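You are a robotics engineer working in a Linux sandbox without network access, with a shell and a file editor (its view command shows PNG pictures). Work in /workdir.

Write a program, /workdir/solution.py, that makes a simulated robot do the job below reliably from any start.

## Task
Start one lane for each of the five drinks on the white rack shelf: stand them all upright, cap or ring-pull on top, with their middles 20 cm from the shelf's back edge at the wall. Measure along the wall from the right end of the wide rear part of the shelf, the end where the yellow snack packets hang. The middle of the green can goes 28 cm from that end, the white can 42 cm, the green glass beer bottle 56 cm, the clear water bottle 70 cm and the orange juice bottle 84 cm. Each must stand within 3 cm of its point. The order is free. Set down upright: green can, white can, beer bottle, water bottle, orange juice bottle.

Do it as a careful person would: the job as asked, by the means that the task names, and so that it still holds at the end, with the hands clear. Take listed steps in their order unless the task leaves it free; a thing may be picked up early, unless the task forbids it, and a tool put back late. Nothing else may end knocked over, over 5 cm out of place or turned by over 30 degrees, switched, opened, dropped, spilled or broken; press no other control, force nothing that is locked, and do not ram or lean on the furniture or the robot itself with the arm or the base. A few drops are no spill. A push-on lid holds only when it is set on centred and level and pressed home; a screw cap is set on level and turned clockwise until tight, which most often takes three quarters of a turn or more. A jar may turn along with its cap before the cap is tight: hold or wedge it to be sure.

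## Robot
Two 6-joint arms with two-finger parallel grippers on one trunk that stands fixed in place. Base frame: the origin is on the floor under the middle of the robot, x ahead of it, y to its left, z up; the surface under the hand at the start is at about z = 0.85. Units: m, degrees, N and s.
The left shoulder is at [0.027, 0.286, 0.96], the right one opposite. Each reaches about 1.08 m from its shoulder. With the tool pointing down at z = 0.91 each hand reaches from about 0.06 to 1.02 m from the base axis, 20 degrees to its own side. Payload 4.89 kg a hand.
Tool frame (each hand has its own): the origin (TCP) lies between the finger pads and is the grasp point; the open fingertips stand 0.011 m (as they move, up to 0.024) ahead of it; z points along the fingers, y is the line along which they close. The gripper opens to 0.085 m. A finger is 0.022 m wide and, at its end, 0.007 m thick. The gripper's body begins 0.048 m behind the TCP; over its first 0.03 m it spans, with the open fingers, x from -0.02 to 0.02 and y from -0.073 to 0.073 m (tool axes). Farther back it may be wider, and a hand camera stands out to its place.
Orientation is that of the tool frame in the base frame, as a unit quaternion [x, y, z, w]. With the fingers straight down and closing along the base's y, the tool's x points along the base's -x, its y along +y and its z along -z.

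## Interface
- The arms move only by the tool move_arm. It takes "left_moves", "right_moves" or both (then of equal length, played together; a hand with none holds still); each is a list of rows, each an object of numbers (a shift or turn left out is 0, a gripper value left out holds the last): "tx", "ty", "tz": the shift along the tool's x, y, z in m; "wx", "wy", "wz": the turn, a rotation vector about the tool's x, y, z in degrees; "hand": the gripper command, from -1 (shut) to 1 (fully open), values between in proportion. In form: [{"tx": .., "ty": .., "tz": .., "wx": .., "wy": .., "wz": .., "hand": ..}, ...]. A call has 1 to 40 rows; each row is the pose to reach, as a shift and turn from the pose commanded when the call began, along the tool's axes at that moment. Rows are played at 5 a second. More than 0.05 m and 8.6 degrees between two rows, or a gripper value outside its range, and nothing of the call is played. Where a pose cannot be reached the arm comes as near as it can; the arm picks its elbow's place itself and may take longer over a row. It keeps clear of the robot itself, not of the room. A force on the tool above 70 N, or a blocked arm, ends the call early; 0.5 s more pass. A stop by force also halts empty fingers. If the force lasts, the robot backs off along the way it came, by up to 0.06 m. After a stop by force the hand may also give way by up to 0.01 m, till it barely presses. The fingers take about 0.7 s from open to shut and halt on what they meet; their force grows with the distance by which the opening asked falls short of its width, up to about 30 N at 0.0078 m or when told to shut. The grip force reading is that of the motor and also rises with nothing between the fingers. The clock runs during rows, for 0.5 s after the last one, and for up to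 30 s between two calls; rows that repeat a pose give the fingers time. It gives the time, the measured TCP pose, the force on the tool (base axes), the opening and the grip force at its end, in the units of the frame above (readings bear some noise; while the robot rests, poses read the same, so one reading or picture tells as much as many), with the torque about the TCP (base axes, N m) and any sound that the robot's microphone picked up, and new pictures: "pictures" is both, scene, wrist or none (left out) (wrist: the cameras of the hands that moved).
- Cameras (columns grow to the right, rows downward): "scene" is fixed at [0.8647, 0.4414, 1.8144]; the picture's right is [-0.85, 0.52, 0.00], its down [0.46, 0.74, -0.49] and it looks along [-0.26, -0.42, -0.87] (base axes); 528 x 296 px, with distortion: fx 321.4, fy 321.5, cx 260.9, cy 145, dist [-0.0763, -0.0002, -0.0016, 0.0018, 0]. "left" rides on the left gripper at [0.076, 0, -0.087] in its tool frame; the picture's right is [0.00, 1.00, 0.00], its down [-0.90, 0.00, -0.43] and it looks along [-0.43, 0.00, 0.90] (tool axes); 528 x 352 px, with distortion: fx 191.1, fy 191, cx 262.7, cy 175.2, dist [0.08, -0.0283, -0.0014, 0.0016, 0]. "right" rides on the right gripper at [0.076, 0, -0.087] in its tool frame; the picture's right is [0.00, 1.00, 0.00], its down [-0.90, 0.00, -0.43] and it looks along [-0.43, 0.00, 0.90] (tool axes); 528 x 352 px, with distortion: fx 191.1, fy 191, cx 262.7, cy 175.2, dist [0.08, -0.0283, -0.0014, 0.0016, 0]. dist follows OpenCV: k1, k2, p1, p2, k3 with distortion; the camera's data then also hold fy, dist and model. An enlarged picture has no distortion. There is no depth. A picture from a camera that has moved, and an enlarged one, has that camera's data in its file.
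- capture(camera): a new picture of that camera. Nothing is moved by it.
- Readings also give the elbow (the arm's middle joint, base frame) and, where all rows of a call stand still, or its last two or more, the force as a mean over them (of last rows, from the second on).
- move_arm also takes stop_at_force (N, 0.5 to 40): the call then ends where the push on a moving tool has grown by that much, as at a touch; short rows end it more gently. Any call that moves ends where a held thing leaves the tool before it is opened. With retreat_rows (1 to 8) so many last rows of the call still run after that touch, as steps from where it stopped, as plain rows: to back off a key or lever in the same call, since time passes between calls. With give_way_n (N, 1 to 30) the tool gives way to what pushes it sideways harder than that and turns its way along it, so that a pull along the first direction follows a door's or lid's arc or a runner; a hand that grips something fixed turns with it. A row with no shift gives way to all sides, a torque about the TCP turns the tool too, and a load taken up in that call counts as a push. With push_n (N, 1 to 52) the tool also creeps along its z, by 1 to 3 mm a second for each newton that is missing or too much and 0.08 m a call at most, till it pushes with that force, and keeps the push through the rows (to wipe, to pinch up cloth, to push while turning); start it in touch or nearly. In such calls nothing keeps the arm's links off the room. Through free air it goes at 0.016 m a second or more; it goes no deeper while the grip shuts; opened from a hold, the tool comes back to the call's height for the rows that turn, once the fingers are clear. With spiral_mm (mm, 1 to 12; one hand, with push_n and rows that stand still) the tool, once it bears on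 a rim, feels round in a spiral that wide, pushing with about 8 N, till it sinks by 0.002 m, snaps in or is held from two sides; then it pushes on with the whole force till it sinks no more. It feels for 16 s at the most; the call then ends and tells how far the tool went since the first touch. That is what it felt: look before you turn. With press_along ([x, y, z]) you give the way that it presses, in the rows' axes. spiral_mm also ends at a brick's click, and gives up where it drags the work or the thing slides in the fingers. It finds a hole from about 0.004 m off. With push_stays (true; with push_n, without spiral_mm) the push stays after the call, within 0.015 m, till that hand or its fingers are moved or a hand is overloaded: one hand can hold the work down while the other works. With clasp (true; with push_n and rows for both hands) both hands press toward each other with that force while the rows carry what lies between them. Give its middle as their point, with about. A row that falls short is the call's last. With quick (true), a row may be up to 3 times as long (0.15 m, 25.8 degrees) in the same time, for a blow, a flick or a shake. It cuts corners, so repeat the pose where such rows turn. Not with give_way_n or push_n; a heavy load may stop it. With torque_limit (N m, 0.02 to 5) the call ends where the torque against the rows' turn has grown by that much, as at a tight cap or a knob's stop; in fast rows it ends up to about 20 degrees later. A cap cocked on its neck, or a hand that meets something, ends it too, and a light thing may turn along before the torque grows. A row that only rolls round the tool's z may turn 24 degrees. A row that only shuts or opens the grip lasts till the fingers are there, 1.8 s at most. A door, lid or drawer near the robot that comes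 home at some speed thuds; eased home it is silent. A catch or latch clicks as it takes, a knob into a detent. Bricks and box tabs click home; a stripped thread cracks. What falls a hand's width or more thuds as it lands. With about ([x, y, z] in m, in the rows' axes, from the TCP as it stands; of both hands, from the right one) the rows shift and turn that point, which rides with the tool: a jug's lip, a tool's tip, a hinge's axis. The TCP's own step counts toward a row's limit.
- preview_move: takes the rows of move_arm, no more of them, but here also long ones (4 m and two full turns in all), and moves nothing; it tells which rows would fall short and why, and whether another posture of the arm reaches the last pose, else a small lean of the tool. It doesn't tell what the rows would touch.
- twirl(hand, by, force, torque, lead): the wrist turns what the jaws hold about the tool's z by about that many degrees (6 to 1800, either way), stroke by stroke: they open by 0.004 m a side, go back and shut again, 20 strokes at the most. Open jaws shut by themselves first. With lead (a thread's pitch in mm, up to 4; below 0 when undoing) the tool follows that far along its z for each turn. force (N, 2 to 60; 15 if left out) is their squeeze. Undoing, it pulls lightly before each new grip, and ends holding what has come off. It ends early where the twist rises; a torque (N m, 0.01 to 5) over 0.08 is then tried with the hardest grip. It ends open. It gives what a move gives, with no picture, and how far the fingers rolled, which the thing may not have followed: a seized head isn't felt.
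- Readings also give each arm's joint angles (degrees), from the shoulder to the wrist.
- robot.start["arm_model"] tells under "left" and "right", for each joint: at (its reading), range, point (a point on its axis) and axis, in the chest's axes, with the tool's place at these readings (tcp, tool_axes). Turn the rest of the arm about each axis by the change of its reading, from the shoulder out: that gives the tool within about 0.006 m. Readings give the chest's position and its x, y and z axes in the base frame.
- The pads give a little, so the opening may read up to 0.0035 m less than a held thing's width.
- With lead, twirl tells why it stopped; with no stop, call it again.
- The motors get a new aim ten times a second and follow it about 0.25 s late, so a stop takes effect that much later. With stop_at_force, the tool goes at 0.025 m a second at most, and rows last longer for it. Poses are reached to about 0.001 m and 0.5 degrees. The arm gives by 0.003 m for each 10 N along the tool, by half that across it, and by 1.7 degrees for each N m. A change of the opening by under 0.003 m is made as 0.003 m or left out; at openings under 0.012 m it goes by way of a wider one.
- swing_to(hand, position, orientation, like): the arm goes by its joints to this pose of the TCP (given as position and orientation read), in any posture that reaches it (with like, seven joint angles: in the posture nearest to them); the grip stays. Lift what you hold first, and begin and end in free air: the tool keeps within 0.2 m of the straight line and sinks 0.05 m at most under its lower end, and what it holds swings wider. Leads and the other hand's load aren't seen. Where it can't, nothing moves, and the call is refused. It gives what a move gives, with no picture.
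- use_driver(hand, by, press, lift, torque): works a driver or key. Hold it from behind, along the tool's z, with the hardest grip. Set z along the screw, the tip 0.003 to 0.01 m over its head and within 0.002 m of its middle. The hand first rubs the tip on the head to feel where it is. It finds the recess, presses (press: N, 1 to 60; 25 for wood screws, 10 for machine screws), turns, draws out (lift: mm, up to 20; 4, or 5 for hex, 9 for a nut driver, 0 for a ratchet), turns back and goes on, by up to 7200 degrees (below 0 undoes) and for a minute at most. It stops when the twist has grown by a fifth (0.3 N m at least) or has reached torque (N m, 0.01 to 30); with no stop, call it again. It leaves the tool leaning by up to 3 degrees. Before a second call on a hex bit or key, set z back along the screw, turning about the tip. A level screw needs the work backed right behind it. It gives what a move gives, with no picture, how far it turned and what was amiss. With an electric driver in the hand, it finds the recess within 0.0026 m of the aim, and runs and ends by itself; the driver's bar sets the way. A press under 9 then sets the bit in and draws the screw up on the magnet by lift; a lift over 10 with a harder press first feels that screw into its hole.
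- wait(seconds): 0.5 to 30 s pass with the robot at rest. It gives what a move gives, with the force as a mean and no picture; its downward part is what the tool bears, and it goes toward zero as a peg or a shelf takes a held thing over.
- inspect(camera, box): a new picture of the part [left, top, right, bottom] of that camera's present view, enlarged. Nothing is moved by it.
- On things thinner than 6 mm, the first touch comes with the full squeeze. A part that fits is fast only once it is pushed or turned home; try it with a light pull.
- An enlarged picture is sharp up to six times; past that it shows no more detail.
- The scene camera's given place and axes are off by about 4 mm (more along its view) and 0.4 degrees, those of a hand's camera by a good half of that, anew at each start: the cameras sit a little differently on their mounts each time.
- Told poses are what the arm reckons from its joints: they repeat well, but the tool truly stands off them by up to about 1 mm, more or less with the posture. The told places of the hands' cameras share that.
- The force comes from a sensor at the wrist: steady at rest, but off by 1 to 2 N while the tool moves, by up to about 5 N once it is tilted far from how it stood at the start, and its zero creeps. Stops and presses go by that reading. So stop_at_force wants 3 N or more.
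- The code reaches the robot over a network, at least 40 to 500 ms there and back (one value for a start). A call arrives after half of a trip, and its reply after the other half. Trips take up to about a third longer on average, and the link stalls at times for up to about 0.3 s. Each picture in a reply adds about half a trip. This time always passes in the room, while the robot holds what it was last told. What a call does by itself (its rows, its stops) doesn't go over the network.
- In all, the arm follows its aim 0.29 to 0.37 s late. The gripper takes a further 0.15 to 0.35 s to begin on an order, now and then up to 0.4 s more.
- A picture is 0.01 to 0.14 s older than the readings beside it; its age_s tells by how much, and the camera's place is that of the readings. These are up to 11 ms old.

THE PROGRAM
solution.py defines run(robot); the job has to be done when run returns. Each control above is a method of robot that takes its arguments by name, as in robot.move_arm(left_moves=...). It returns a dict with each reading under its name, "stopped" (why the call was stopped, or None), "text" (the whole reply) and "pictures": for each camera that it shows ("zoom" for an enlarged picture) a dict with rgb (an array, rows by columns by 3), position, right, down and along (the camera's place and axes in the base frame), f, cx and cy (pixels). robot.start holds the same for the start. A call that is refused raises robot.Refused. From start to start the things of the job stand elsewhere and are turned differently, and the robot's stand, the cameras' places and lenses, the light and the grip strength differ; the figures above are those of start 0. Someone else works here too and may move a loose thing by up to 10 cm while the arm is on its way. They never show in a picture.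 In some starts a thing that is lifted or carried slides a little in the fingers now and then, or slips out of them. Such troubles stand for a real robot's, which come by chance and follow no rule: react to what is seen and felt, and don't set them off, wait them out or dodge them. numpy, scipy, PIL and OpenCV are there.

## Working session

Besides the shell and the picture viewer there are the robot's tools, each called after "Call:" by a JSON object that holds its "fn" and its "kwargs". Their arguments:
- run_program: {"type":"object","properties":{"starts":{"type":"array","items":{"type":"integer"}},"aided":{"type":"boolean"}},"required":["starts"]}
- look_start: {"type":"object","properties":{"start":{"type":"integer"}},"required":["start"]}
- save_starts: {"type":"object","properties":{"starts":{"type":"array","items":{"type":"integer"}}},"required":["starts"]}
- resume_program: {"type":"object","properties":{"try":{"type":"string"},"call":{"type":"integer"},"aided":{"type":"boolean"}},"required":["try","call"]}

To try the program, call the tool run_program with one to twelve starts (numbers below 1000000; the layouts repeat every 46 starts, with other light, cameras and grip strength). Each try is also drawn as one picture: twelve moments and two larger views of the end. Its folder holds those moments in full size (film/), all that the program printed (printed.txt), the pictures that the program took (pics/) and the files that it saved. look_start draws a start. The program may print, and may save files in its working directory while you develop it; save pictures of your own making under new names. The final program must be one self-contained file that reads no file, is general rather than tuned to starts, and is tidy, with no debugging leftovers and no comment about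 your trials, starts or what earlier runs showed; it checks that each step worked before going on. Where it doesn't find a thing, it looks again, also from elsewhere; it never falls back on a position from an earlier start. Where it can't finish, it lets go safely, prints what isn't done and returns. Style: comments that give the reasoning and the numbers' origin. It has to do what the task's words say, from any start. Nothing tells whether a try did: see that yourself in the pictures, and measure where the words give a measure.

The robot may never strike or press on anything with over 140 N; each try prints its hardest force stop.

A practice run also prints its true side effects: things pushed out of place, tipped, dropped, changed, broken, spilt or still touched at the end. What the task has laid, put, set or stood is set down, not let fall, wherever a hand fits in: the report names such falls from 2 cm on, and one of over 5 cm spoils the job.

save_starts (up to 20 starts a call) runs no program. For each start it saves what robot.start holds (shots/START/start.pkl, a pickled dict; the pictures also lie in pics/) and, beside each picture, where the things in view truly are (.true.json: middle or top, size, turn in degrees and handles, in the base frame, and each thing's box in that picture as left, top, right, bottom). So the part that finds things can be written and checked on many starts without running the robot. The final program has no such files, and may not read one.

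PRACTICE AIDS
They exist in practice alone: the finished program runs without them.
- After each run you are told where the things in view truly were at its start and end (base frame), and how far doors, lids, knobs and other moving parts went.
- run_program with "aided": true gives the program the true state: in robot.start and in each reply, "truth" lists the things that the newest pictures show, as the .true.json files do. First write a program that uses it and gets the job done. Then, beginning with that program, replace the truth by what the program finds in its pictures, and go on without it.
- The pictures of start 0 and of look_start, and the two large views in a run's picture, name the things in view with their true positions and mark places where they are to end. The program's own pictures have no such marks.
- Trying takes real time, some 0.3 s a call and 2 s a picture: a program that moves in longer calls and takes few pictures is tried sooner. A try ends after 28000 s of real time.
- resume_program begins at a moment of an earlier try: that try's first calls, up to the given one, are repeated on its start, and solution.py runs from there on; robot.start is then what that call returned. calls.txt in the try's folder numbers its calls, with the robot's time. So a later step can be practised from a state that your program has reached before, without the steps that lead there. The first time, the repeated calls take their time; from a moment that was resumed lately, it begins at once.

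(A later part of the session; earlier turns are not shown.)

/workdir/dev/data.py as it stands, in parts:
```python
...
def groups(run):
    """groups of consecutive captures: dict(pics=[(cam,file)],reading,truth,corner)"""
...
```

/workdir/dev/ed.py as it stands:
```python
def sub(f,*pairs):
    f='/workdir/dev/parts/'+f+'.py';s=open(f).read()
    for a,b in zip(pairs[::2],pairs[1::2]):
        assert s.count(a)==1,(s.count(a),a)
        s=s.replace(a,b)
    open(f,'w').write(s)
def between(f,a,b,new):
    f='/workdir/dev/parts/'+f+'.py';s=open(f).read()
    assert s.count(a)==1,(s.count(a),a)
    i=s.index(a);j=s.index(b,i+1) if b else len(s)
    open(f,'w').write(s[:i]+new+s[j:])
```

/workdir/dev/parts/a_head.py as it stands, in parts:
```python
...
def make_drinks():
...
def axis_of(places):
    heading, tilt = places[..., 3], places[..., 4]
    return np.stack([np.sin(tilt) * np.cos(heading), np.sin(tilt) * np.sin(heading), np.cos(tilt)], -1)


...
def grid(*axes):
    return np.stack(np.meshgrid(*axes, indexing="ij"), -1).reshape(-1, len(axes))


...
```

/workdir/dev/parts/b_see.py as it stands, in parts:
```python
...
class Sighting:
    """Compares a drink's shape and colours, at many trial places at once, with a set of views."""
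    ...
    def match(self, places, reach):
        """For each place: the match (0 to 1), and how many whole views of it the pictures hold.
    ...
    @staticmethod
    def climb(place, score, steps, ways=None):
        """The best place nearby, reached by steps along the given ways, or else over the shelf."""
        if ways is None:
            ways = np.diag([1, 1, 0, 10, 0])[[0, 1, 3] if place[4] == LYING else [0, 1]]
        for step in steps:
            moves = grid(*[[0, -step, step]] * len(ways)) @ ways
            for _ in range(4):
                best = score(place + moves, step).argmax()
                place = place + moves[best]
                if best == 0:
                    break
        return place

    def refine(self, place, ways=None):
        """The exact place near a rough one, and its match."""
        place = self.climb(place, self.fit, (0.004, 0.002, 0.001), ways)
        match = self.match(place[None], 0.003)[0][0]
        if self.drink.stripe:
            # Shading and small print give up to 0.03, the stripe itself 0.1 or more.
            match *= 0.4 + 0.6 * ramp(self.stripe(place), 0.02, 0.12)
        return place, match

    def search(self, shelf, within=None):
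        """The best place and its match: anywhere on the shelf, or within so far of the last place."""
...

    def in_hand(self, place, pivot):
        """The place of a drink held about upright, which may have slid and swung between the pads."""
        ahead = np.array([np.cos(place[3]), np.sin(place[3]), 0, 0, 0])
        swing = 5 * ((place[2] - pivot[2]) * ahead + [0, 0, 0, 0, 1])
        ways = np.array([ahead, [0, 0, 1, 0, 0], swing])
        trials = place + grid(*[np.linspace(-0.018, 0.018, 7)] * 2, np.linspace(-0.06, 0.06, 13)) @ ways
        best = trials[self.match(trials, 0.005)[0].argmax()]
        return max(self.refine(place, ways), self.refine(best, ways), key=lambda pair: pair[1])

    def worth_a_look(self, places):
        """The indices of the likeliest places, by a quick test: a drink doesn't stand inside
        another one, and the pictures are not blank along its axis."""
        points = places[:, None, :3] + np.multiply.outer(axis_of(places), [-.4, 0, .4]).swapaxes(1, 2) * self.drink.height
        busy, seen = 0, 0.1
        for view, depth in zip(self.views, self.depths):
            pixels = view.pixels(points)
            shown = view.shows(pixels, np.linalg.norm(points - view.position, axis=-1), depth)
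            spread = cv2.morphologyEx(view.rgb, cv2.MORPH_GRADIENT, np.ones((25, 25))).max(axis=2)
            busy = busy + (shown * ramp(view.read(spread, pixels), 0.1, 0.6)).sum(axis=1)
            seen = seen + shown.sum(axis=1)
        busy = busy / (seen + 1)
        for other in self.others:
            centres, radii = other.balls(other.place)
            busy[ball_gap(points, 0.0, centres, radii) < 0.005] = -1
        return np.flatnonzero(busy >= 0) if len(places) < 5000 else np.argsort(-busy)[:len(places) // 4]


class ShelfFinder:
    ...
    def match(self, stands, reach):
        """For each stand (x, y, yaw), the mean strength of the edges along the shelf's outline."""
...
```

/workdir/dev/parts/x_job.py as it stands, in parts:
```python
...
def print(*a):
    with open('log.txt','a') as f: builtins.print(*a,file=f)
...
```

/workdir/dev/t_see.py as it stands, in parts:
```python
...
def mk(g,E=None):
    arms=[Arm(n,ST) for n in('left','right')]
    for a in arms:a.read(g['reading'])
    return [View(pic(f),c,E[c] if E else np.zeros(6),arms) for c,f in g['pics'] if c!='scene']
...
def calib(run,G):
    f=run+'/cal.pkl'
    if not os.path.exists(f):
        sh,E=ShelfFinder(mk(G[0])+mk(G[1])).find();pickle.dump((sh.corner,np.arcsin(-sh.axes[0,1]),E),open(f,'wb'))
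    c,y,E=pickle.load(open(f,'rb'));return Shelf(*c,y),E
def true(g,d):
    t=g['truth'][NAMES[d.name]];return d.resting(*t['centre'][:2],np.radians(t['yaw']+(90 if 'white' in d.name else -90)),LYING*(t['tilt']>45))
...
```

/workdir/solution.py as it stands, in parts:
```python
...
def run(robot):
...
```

```bash
cd /workdir/dev && cat > e1.py <<'E'
from ed import *
between('b_see','    def in_hand(','    def worth_a_look','')
sub('b_see',
'''    def climb(place, score, steps, ways=None):
        """The best place nearby, reached by steps along the given ways, or else over the shelf."""
        if ways is None:
            ways = np.diag([1, 1, 0, 10, 0])[[0, 1, 3] if place[4] == LYING else [0, 1]]
        for step in steps:
            moves = grid(*[[0, -step, step]] * len(ways)) @ ways
''','''    def climb(place, score, steps):
        """The place with the best score nearby, reached by ever smaller steps over the shelf."""
        for step in steps:
            turns = [0, -10 * step, 10 * step] if place[4] == LYING else [0]
            moves = grid([0, -step, step], [0, -step, step], [0], turns, [0])
''','def refine(self, place, ways=None)','def refine(self, place)','0.001), ways)','0.001))')
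E
python3 e1.py; cat > t_moved.py <<'E'
from t_see import *
from collections import defaultdict
from multiprocessing import Pool
def one(run):
    out=[];rng=np.random.default_rng(0)
    G=groups(run);sh,E=calib(run,G)
    for k,g in enumerate(G[:-1]):
        if k<3 or g['holding'] or not(len(G[k+1]['pics'])==1 and len(g['pics'])==3): continue
        D=make_drinks()
        for d in D: d.place=true(g,d)
        cam=G[k+1]['pics'][0][0];tcp=np.array(G[k+1]['reading'][cam+'_position'])
        tg=min(D,key=lambda d:np.linalg.norm(d.place[:2]-tcp[:2]))
        V=mk(g,E);g2=dict(G[k+1]);g2['pics']=g2['pics']+[p for p in g['pics'] if p[0]!=cam];V2=mk(g2,E)
        for d,kind,VV in [(d,'target' if d is tg else 'other',V) for d in D]+[(tg,'in',V2)]:
            S=Sighting(d,VV,D);t=d.place;m0,seen=S.match(t[None],.003)
            if kind=='other' and seen<.8: kind='unseen'
            for mv in (0,1):
                a=rng.uniform(0,7);r=rng.uniform(.02,.1)*mv;d.place=t+[r*np.cos(a),r*np.sin(a),0,0,0]
                p,m=S.search(sh,.13);d.place=t
                out.append(((kind,mv,d.name[:6]),(m,1000*np.linalg.norm(p[:2]-t[:2]),axis_of(p)@axis_of(t),int(run.split('start')[1]),k)))
    return out
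R=defaultdict(list)
cv2.setNumThreads(0)
for o in Pool(2).map(one,sorted(glob.glob('../runs/006_*'))):
    for k,v in o: R[k].append(v)
for k in sorted(R):
    v=np.array(R[k]);bad=(v[:,1]>12)|(v[:,2]<.98)
    print(k,len(v),'m',np.percentile(v[~bad,0],[0,10,50]) if (~bad).any() else '','err',np.percentile(v[:,1],[50,90]).round(0),'bad',bad.sum(),v[bad][np.argsort(-v[bad,0])][:3].round(2).tolist())
E
export OMP_NUM_THREADS=1; time python3 t_moved.py
```

```text
('in', 0, 'beer b') 9 m [0.56 0.57 0.6 ] err [2. 4.] bad 0 []
('in', 0, 'green ') 8 m [0.46 0.48 0.59] err [2. 6.] bad 0 []
('in', 0, 'orange') 8 m [0.39 0.45 0.54] err [3. 5.] bad 0 []
('in', 0, 'water ') 8 m [0.54 0.55 0.6 ] err [2. 3.] bad 0 []
('in', 0, 'white ') 8 m [0.23 0.23 0.24] err [ 8. 62.] bad 5 [[0.34, 6.26, 0.0, 2.0, 23.0], [0.3, 27.83, 0.0, 4.0, 18.0], [0.27, 86.13, -0.67, 13.0, 18.0]]
('in', 1, 'beer b') 9 m [0.56 0.56 0.6 ] err [2. 5.] bad 0 []
('in', 1, 'green ') 8 m [0.45 0.48 0.59] err [3. 6.] bad 0 []
('in', 1, 'orange') 8 m [0.32 0.43 0.53] err [4. 5.] bad 0 []
('in', 1, 'water ') 8 m [0.53 0.53 0.57] err [2. 7.] bad 0 []
('in', 1, 'white ') 8 m [0.23 0.23 0.23] err [ 8. 58.] bad 6 [[0.35, 71.91, 0.14, 4.0, 18.0], [0.34, 6.26, 0.0, 2.0, 23.0], [0.25, 52.17, -0.32, 8.0, 18.0]]
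('other', 0, 'beer b') 20 m [0.28 0.33 0.61] err [4. 6.] bad 0 []
('other', 0, 'green ') 24 m [0.51 0.51 0.54] err [5. 7.] bad 0 []
('other', 0, 'orange') 33 m [0.48 0.52 0.59] err [4. 8.] bad 0 []
('other', 0, 'water ') 16 m [0.42 0.46 0.51] err [4. 6.] bad 1 [[0.54, 131.97, 0.0, 13.0, 23.0]]
('other', 0, 'white ') 32 m [0.28 0.53 0.59] err [ 4. 10.] bad 2 [[0.37, 36.4, 0.84, 8.0, 13.0], [0.28, 98.17, 0.0, 1.0, 23.0]]
('other', 1, 'beer b') 20 m [0.28 0.35 0.61] err [4. 5.] bad 0 []
('other', 1, 'green ') 24 m [0.51 0.51 0.54] err [5. 7.] bad 0 []
('other', 1, 'orange') 33 m [0.48 0.52 0.59] err [4. 8.] bad 0 []
('other', 1, 'water ') 16 m [0.45 0.46 0.51] err [ 4. 16.] bad 2 [[0.54, 131.97, 0.0, 13.0, 23.0], [0.34, 26.23, 1.0, 2.0, 18.0]]
('other', 1, 'white ') 32 m [0.47 0.54 0.59] err [ 4. 17.] bad 4 [[0.37, 36.4, 0.84, 8.0, 13.0], [0.28, 98.17, 0.0, 1.0, 23.0], [0.28, 17.23, -1.0, 12.0, 23.0]]
('target', 0, 'beer b') 9 m [0.53 0.56 0.62] err [2. 3.] bad 0 []
('target', 0, 'green ') 8 m [0.53 0.55 0.6 ] err [2. 4.] bad 0 []
('target', 0, 'orange') 8 m [0.47 0.52 0.57] err [4. 5.] bad 0 []
('target', 0, 'water ') 8 m [0.55 0.56 0.61] err [2. 3.] bad 0 []
('target', 0, 'white ') 8 m [0.61 0.62 0.64] err [2. 5.] bad 0 []
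('target', 1, 'beer b') 9 m [0.52 0.56 0.62] err [3. 3.] bad 0 []
('target', 1, 'green ') 8 m [0.53 0.55 0.58] err [2. 5.] bad 0 []
('target', 1, 'orange') 8 m [0.45 0.51 0.57] err [3. 5.] bad 0 []
('target', 1, 'water ') 8 m [0.54 0.56 0.6 ] err [2. 3.] bad 0 []
('target', 1, 'white ') 8 m [0.6  0.61 0.62] err [4. 6.] bad 0 []
('unseen', 0, 'beer b') 12 m [0.23 0.27 0.32] err [ 3. 10.] bad 0 []
('unseen', 0, 'green ') 9 m [0.07 0.07 0.17] err [ 4. 15.] bad 2 [[0.17, 13.97, 1.0, 13.0, 18.0], [0.07, 17.38, 0.96, 6.0, 18.0]]
('unseen', 0, 'water ') 17 m [0.22 0.23 0.26] err [ 11. 118.] bad 8 [[0.41, 134.42, 0.0, 13.0, 8.0], [0.39, 134.42, 0.0, 13.0, 3.0], [0.24, 105.53, 0.0, 1.0, 23.0]]
('unseen', 0, 'white ') 1 m [0.6 0.6 0.6] err [3. 3.] bad 0 []
('unseen', 1, 'beer b') 12 m [0.23 0.27 0.32] err [ 3. 10.] bad 0 []
('unseen', 1, 'green ') 9 m [0.07 0.09 0.17] err [17. 44.] bad 6 [[0.17, 16.74, 0.96, 8.0, 18.0], [0.17, 13.97, 1.0, 13.0, 18.0], [0.15, 39.96, 0.85, 12.0, 18.0]]
('unseen', 1, 'water ') 17 m [0.23 0.25 0.3 ] err [ 11. 106.] bad 8 [[0.25, 112.23, 0.0, 12.0, 23.0], [0.24, 105.53, 0.0, 1.0, 23.0], [0.23, 100.12, 0.0, 2.0, 28.0]]
('unseen', 1, 'white ') 1 m [0.6 0.6 0.6] err [3. 3.] bad 0 []
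real	1m32.155s
user	2m58.940s
sys	0m0.191s
```

```bash
cd /workdir/dev && grep "left the tool" ../runs/006_start2/rec.jsonl | python3 -c "
import sys,json
r=json.loads(sys.stdin.readline());print({k:v for k,v in r.items() if k.startswith('right') or k=='n'})"; grep -A2 "changed by as much" ../runs/006_start12/log.txt | cut -c1-130; cat t_kin.py; cat t_shelf.py
```

```text
{'n': 64, 'right_position': [0.5149, -0.0566, 1.1221], 'right_orientation': [-0.163, 0.953, 0.042, 0.254], 'right_force': [0.4, -0.9, -0.4], 'right_ft_torque': [0.12, 0.0, 0.15], 'right_grip_width': 0.0, 'right_finger_force': 26.0, 'right_joint angles': [26.9, -1.9, 0.0, 107.0, 134.6, 93.9, 6.5], 'right_elbow': [0.0439, -0.4201, 1.385], "right joints allow a turn about the tool's z of": [160.0, -180.0]}
  t 37.4 left 17 miss [-1.   0.3 12.3] 0.2 w 0.04 F [ 0.8  0.6 -7.9] T [-0.03, 0.17, -0.05] g 42.0 {'stopped': "stopped in row 13 
  t 38.5 left 2 miss [0.1 0.  0.1] 0.0 w 0.04 F [ 0.6  0.6 -8.6] T [-0.07, 0.16, -0.05] g 41.8 {}
  t 40.4 left 2 miss [-0.1 -0.4  0.1] 0.4 w 0.0853 F [0.7 0.5 0.8] T [-0.09, 0.18, -0.03] g 0.0 {}
--
  t 66.5 right 18 miss [-0.3 -0.9 12.2] 0.2 w 0.0307 F [ 1.2 -1.2 -2.2] T [0.01, 0.12, 0.12] g 43.1 {'stopped': "stopped in row 13
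  t 67.6 right 2 miss [0.  0.1 0. ] 0.0 w 0.0307 F [ 1.2 -1.2 -2.9] T [0.0, 0.13, 0.11] g 43.8 {}
  t 69.2 right 2 miss [-0.2  0.2  0.2] 0.1 w 0.0853 F [ 1.6 -0.8  0.6] T [0.09, 0.22, 0.12] g 0.2 {}
--
  t 96.1 right 17 miss [-1.  -0.1 20.4] 0.4 w 0.0288 F [ 1.4 -1.2 -7.8] T [0.21, 0.19, 0.17] g 43.1 {'stopped': "stopped in row 9 
  t 97.2 right 2 miss [0.3 0.2 0. ] 0.0 w 0.0288 F [ 1.5 -1.5 -8.9] T [0.17, 0.25, 0.16] g 43.2 {}
  t 99.1 right 2 miss [ 0.3  0.5 -0.1] 0.6 w 0.0853 F [ 2.  -1.2  0.4] T [0.11, 0.27, 0.14] g 0.0 {}
--
  t 129.2 right 18 miss [ 0.9  0.3 12.3] 0.2 w 0.0657 F [ 2.7  0.2 -1.4] T [-0.1, 0.34, 0.08] g 42.6 {'stopped': "stopped in row 1
  t 130.2 right 2 miss [ 0.  -0.1  0. ] 0.0 w 0.0657 F [ 2.1 -0.4 -2.4] T [-0.08, 0.36, 0.12] g 42.7 {}
  t 131.7 right 2 miss [-0.3  0.   0. ] 0.0 w 0.0853 F [ 2.8 -0.9  2. ] T [0.01, 0.38, 0.18] g 0.0 {}
--
  t 163.4 right 18 miss [-0.4  0.6 17.5] 0.3 w 0.0657 F [ 2.8 -0.2 -0.8] T [0.01, 0.42, 0.08] g 42.2 {'stopped': "stopped in row 1
  t 164.5 right 2 miss [ 0.  -0.1  0. ] 0.0 w 0.0657 F [ 2.5 -0.3 -1.8] T [0.02, 0.47, 0.11] g 42.4 {}
  t 166.0 right 2 miss [-0.1  0.1 -0.1] 0.7 w 0.0853 F [ 2.  -0.8  2.3] T [0.03, 0.38, 0.12] g 0.0 {}
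from common import *
import time
exec(open('parts/a_head.py').read()+open('parts/c_arm.py').read())
N={'orange juice bottle':'orange juice bottle','water bottle':'water bottle','beer bottle':'beer bottle','white can':'wheat beer can','green can':'lager can'}
for s in range(20):
    st,T,c=load(s)
    arms=[Arm(n,st) for n in('left','right')]
    if s<2:
      for a in arms:
        P=a.forward(a.joints[None])[0];print(np.abs(P[0]-a.pose).max(0).round(4),np.degrees(a.inverse(a.pose[None])-a.joints).round(2))
    for a in arms:
        a.joints=a.inverse(make_pose([.45,.35 if a.side<0 else -.25,1.35],np.diag([-1,1,-1]))[None])[0]
    D=make_drinks();sh=Shelf(c[0],c[1],0)
    for d in D:
        t=T[N[d.name]];d.place=d.resting(*t['centre'][:2],np.radians(128),np.radians(t['tilt']))
    pl=Planner(arms,D,sh);todo=list(D);t0=time.time();out=[]
    while todo:
        for gap,d in product((ROOMY,TIGHT),todo):
            p=pl.plan(d,d.resting(*sh.goal(d),0,0),gap)
            if p: break
        else: out.append('STUCK '+str([d.name for d in todo]));break
        w=pl.carry(p);L=np.linalg.norm(np.diff(w[:,:2,3],axis=0),axis=1).sum()/np.linalg.norm(p.start[:2]-p.end[:2])
        out.append(f'{d.name[:5]} {p.arm.name[0]} {"" if gap==ROOMY else "TIGHT"} a{np.degrees(np.arcsin(-p.grip[2,2])):.0f} h{np.degrees(p.start[3]):.0f}>{np.degrees(p.end[3]):.0f} L{L:.1f}')
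        d.place=p.end;todo.remove(d)
    print(s,round(time.time()-t0,1),' | '.join(out))
from t_see import *
from collections import defaultdict
R=defaultdict(list);ALL=[]
for run in sorted(glob.glob('../runs/006_*')):
    G=groups(run);V=mk(G[0])+mk(G[1]);c=G[0]['corner']
    t0=time.time();F=ShelfFinder(V);sh,E=F.find()
    print(run[-7:],F.rough_stand()[1].round(2),1000*(sh.to_base([[.2,.28],[.2,.84]])-(c[:2]+[[-.2,.28],[-.2,.84]])).ravel().round(4),*[np.r_[e[:3]*1000,np.degrees(e[3:])].round(1) for e in E.values()],round(time.time()-t0,1))
    V=V+mk(G[2],False)+[v for g in G[3:] if not g['holding'] and len(g['pics'])==1 for v in mk(g)]
    s=list(ShelfFinder(V).sightings(Shelf(c[0],c[1],0)))
    for cam in('left','right'):
        q=[(v.position-[c[0],c[1],0],v.axes,n,(p-v.position)@v.axes.T) for v,n,p in s if v.camera==cam]
        ALL.append([np.array(x) for x in zip(*q)])
us=np.repeat([0.002, np.radians(0.25)], 3);sh=Shelf(0,0,0)
def f(x,raw=False):
    o=[];N=[]
    for k,(P,A,n,r) in enumerate(ALL):
        e=x[7+6*k:13+6*k]*us;p=P+np.einsum('i,nij->nj',e[:3],A);d=np.einsum('ni,nij->nj',r@Rotation.from_rotvec(e[3:]).as_matrix(),A)
        s=sh.measure(p+d*((.85-p[:,2])/d[:,2])[:,None]).T
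        o.append((dot(s-F.LINES[n,0],F.ACROSS[n])-x[n]/1000)*191/np.linalg.norm(d,axis=1));N.append(n)
    o=np.concatenate(o)
    if raw: return o,np.concatenate(N)
    return np.r_[np.sign(o)*np.sqrt(4*np.log1p(o*o)),x[7:]]
x=least_squares(f,np.zeros(7+6*len(ALL))).x;print(x[:7],x[7:].reshape(-1,6).std(0),x[7:].reshape(-1,6).mean(0));o,N=f(x,True);print([(int((N==k).sum()),np.percentile(abs(o[N==k]),[50,90]).round(2).tolist()) for k in range(7)])
```

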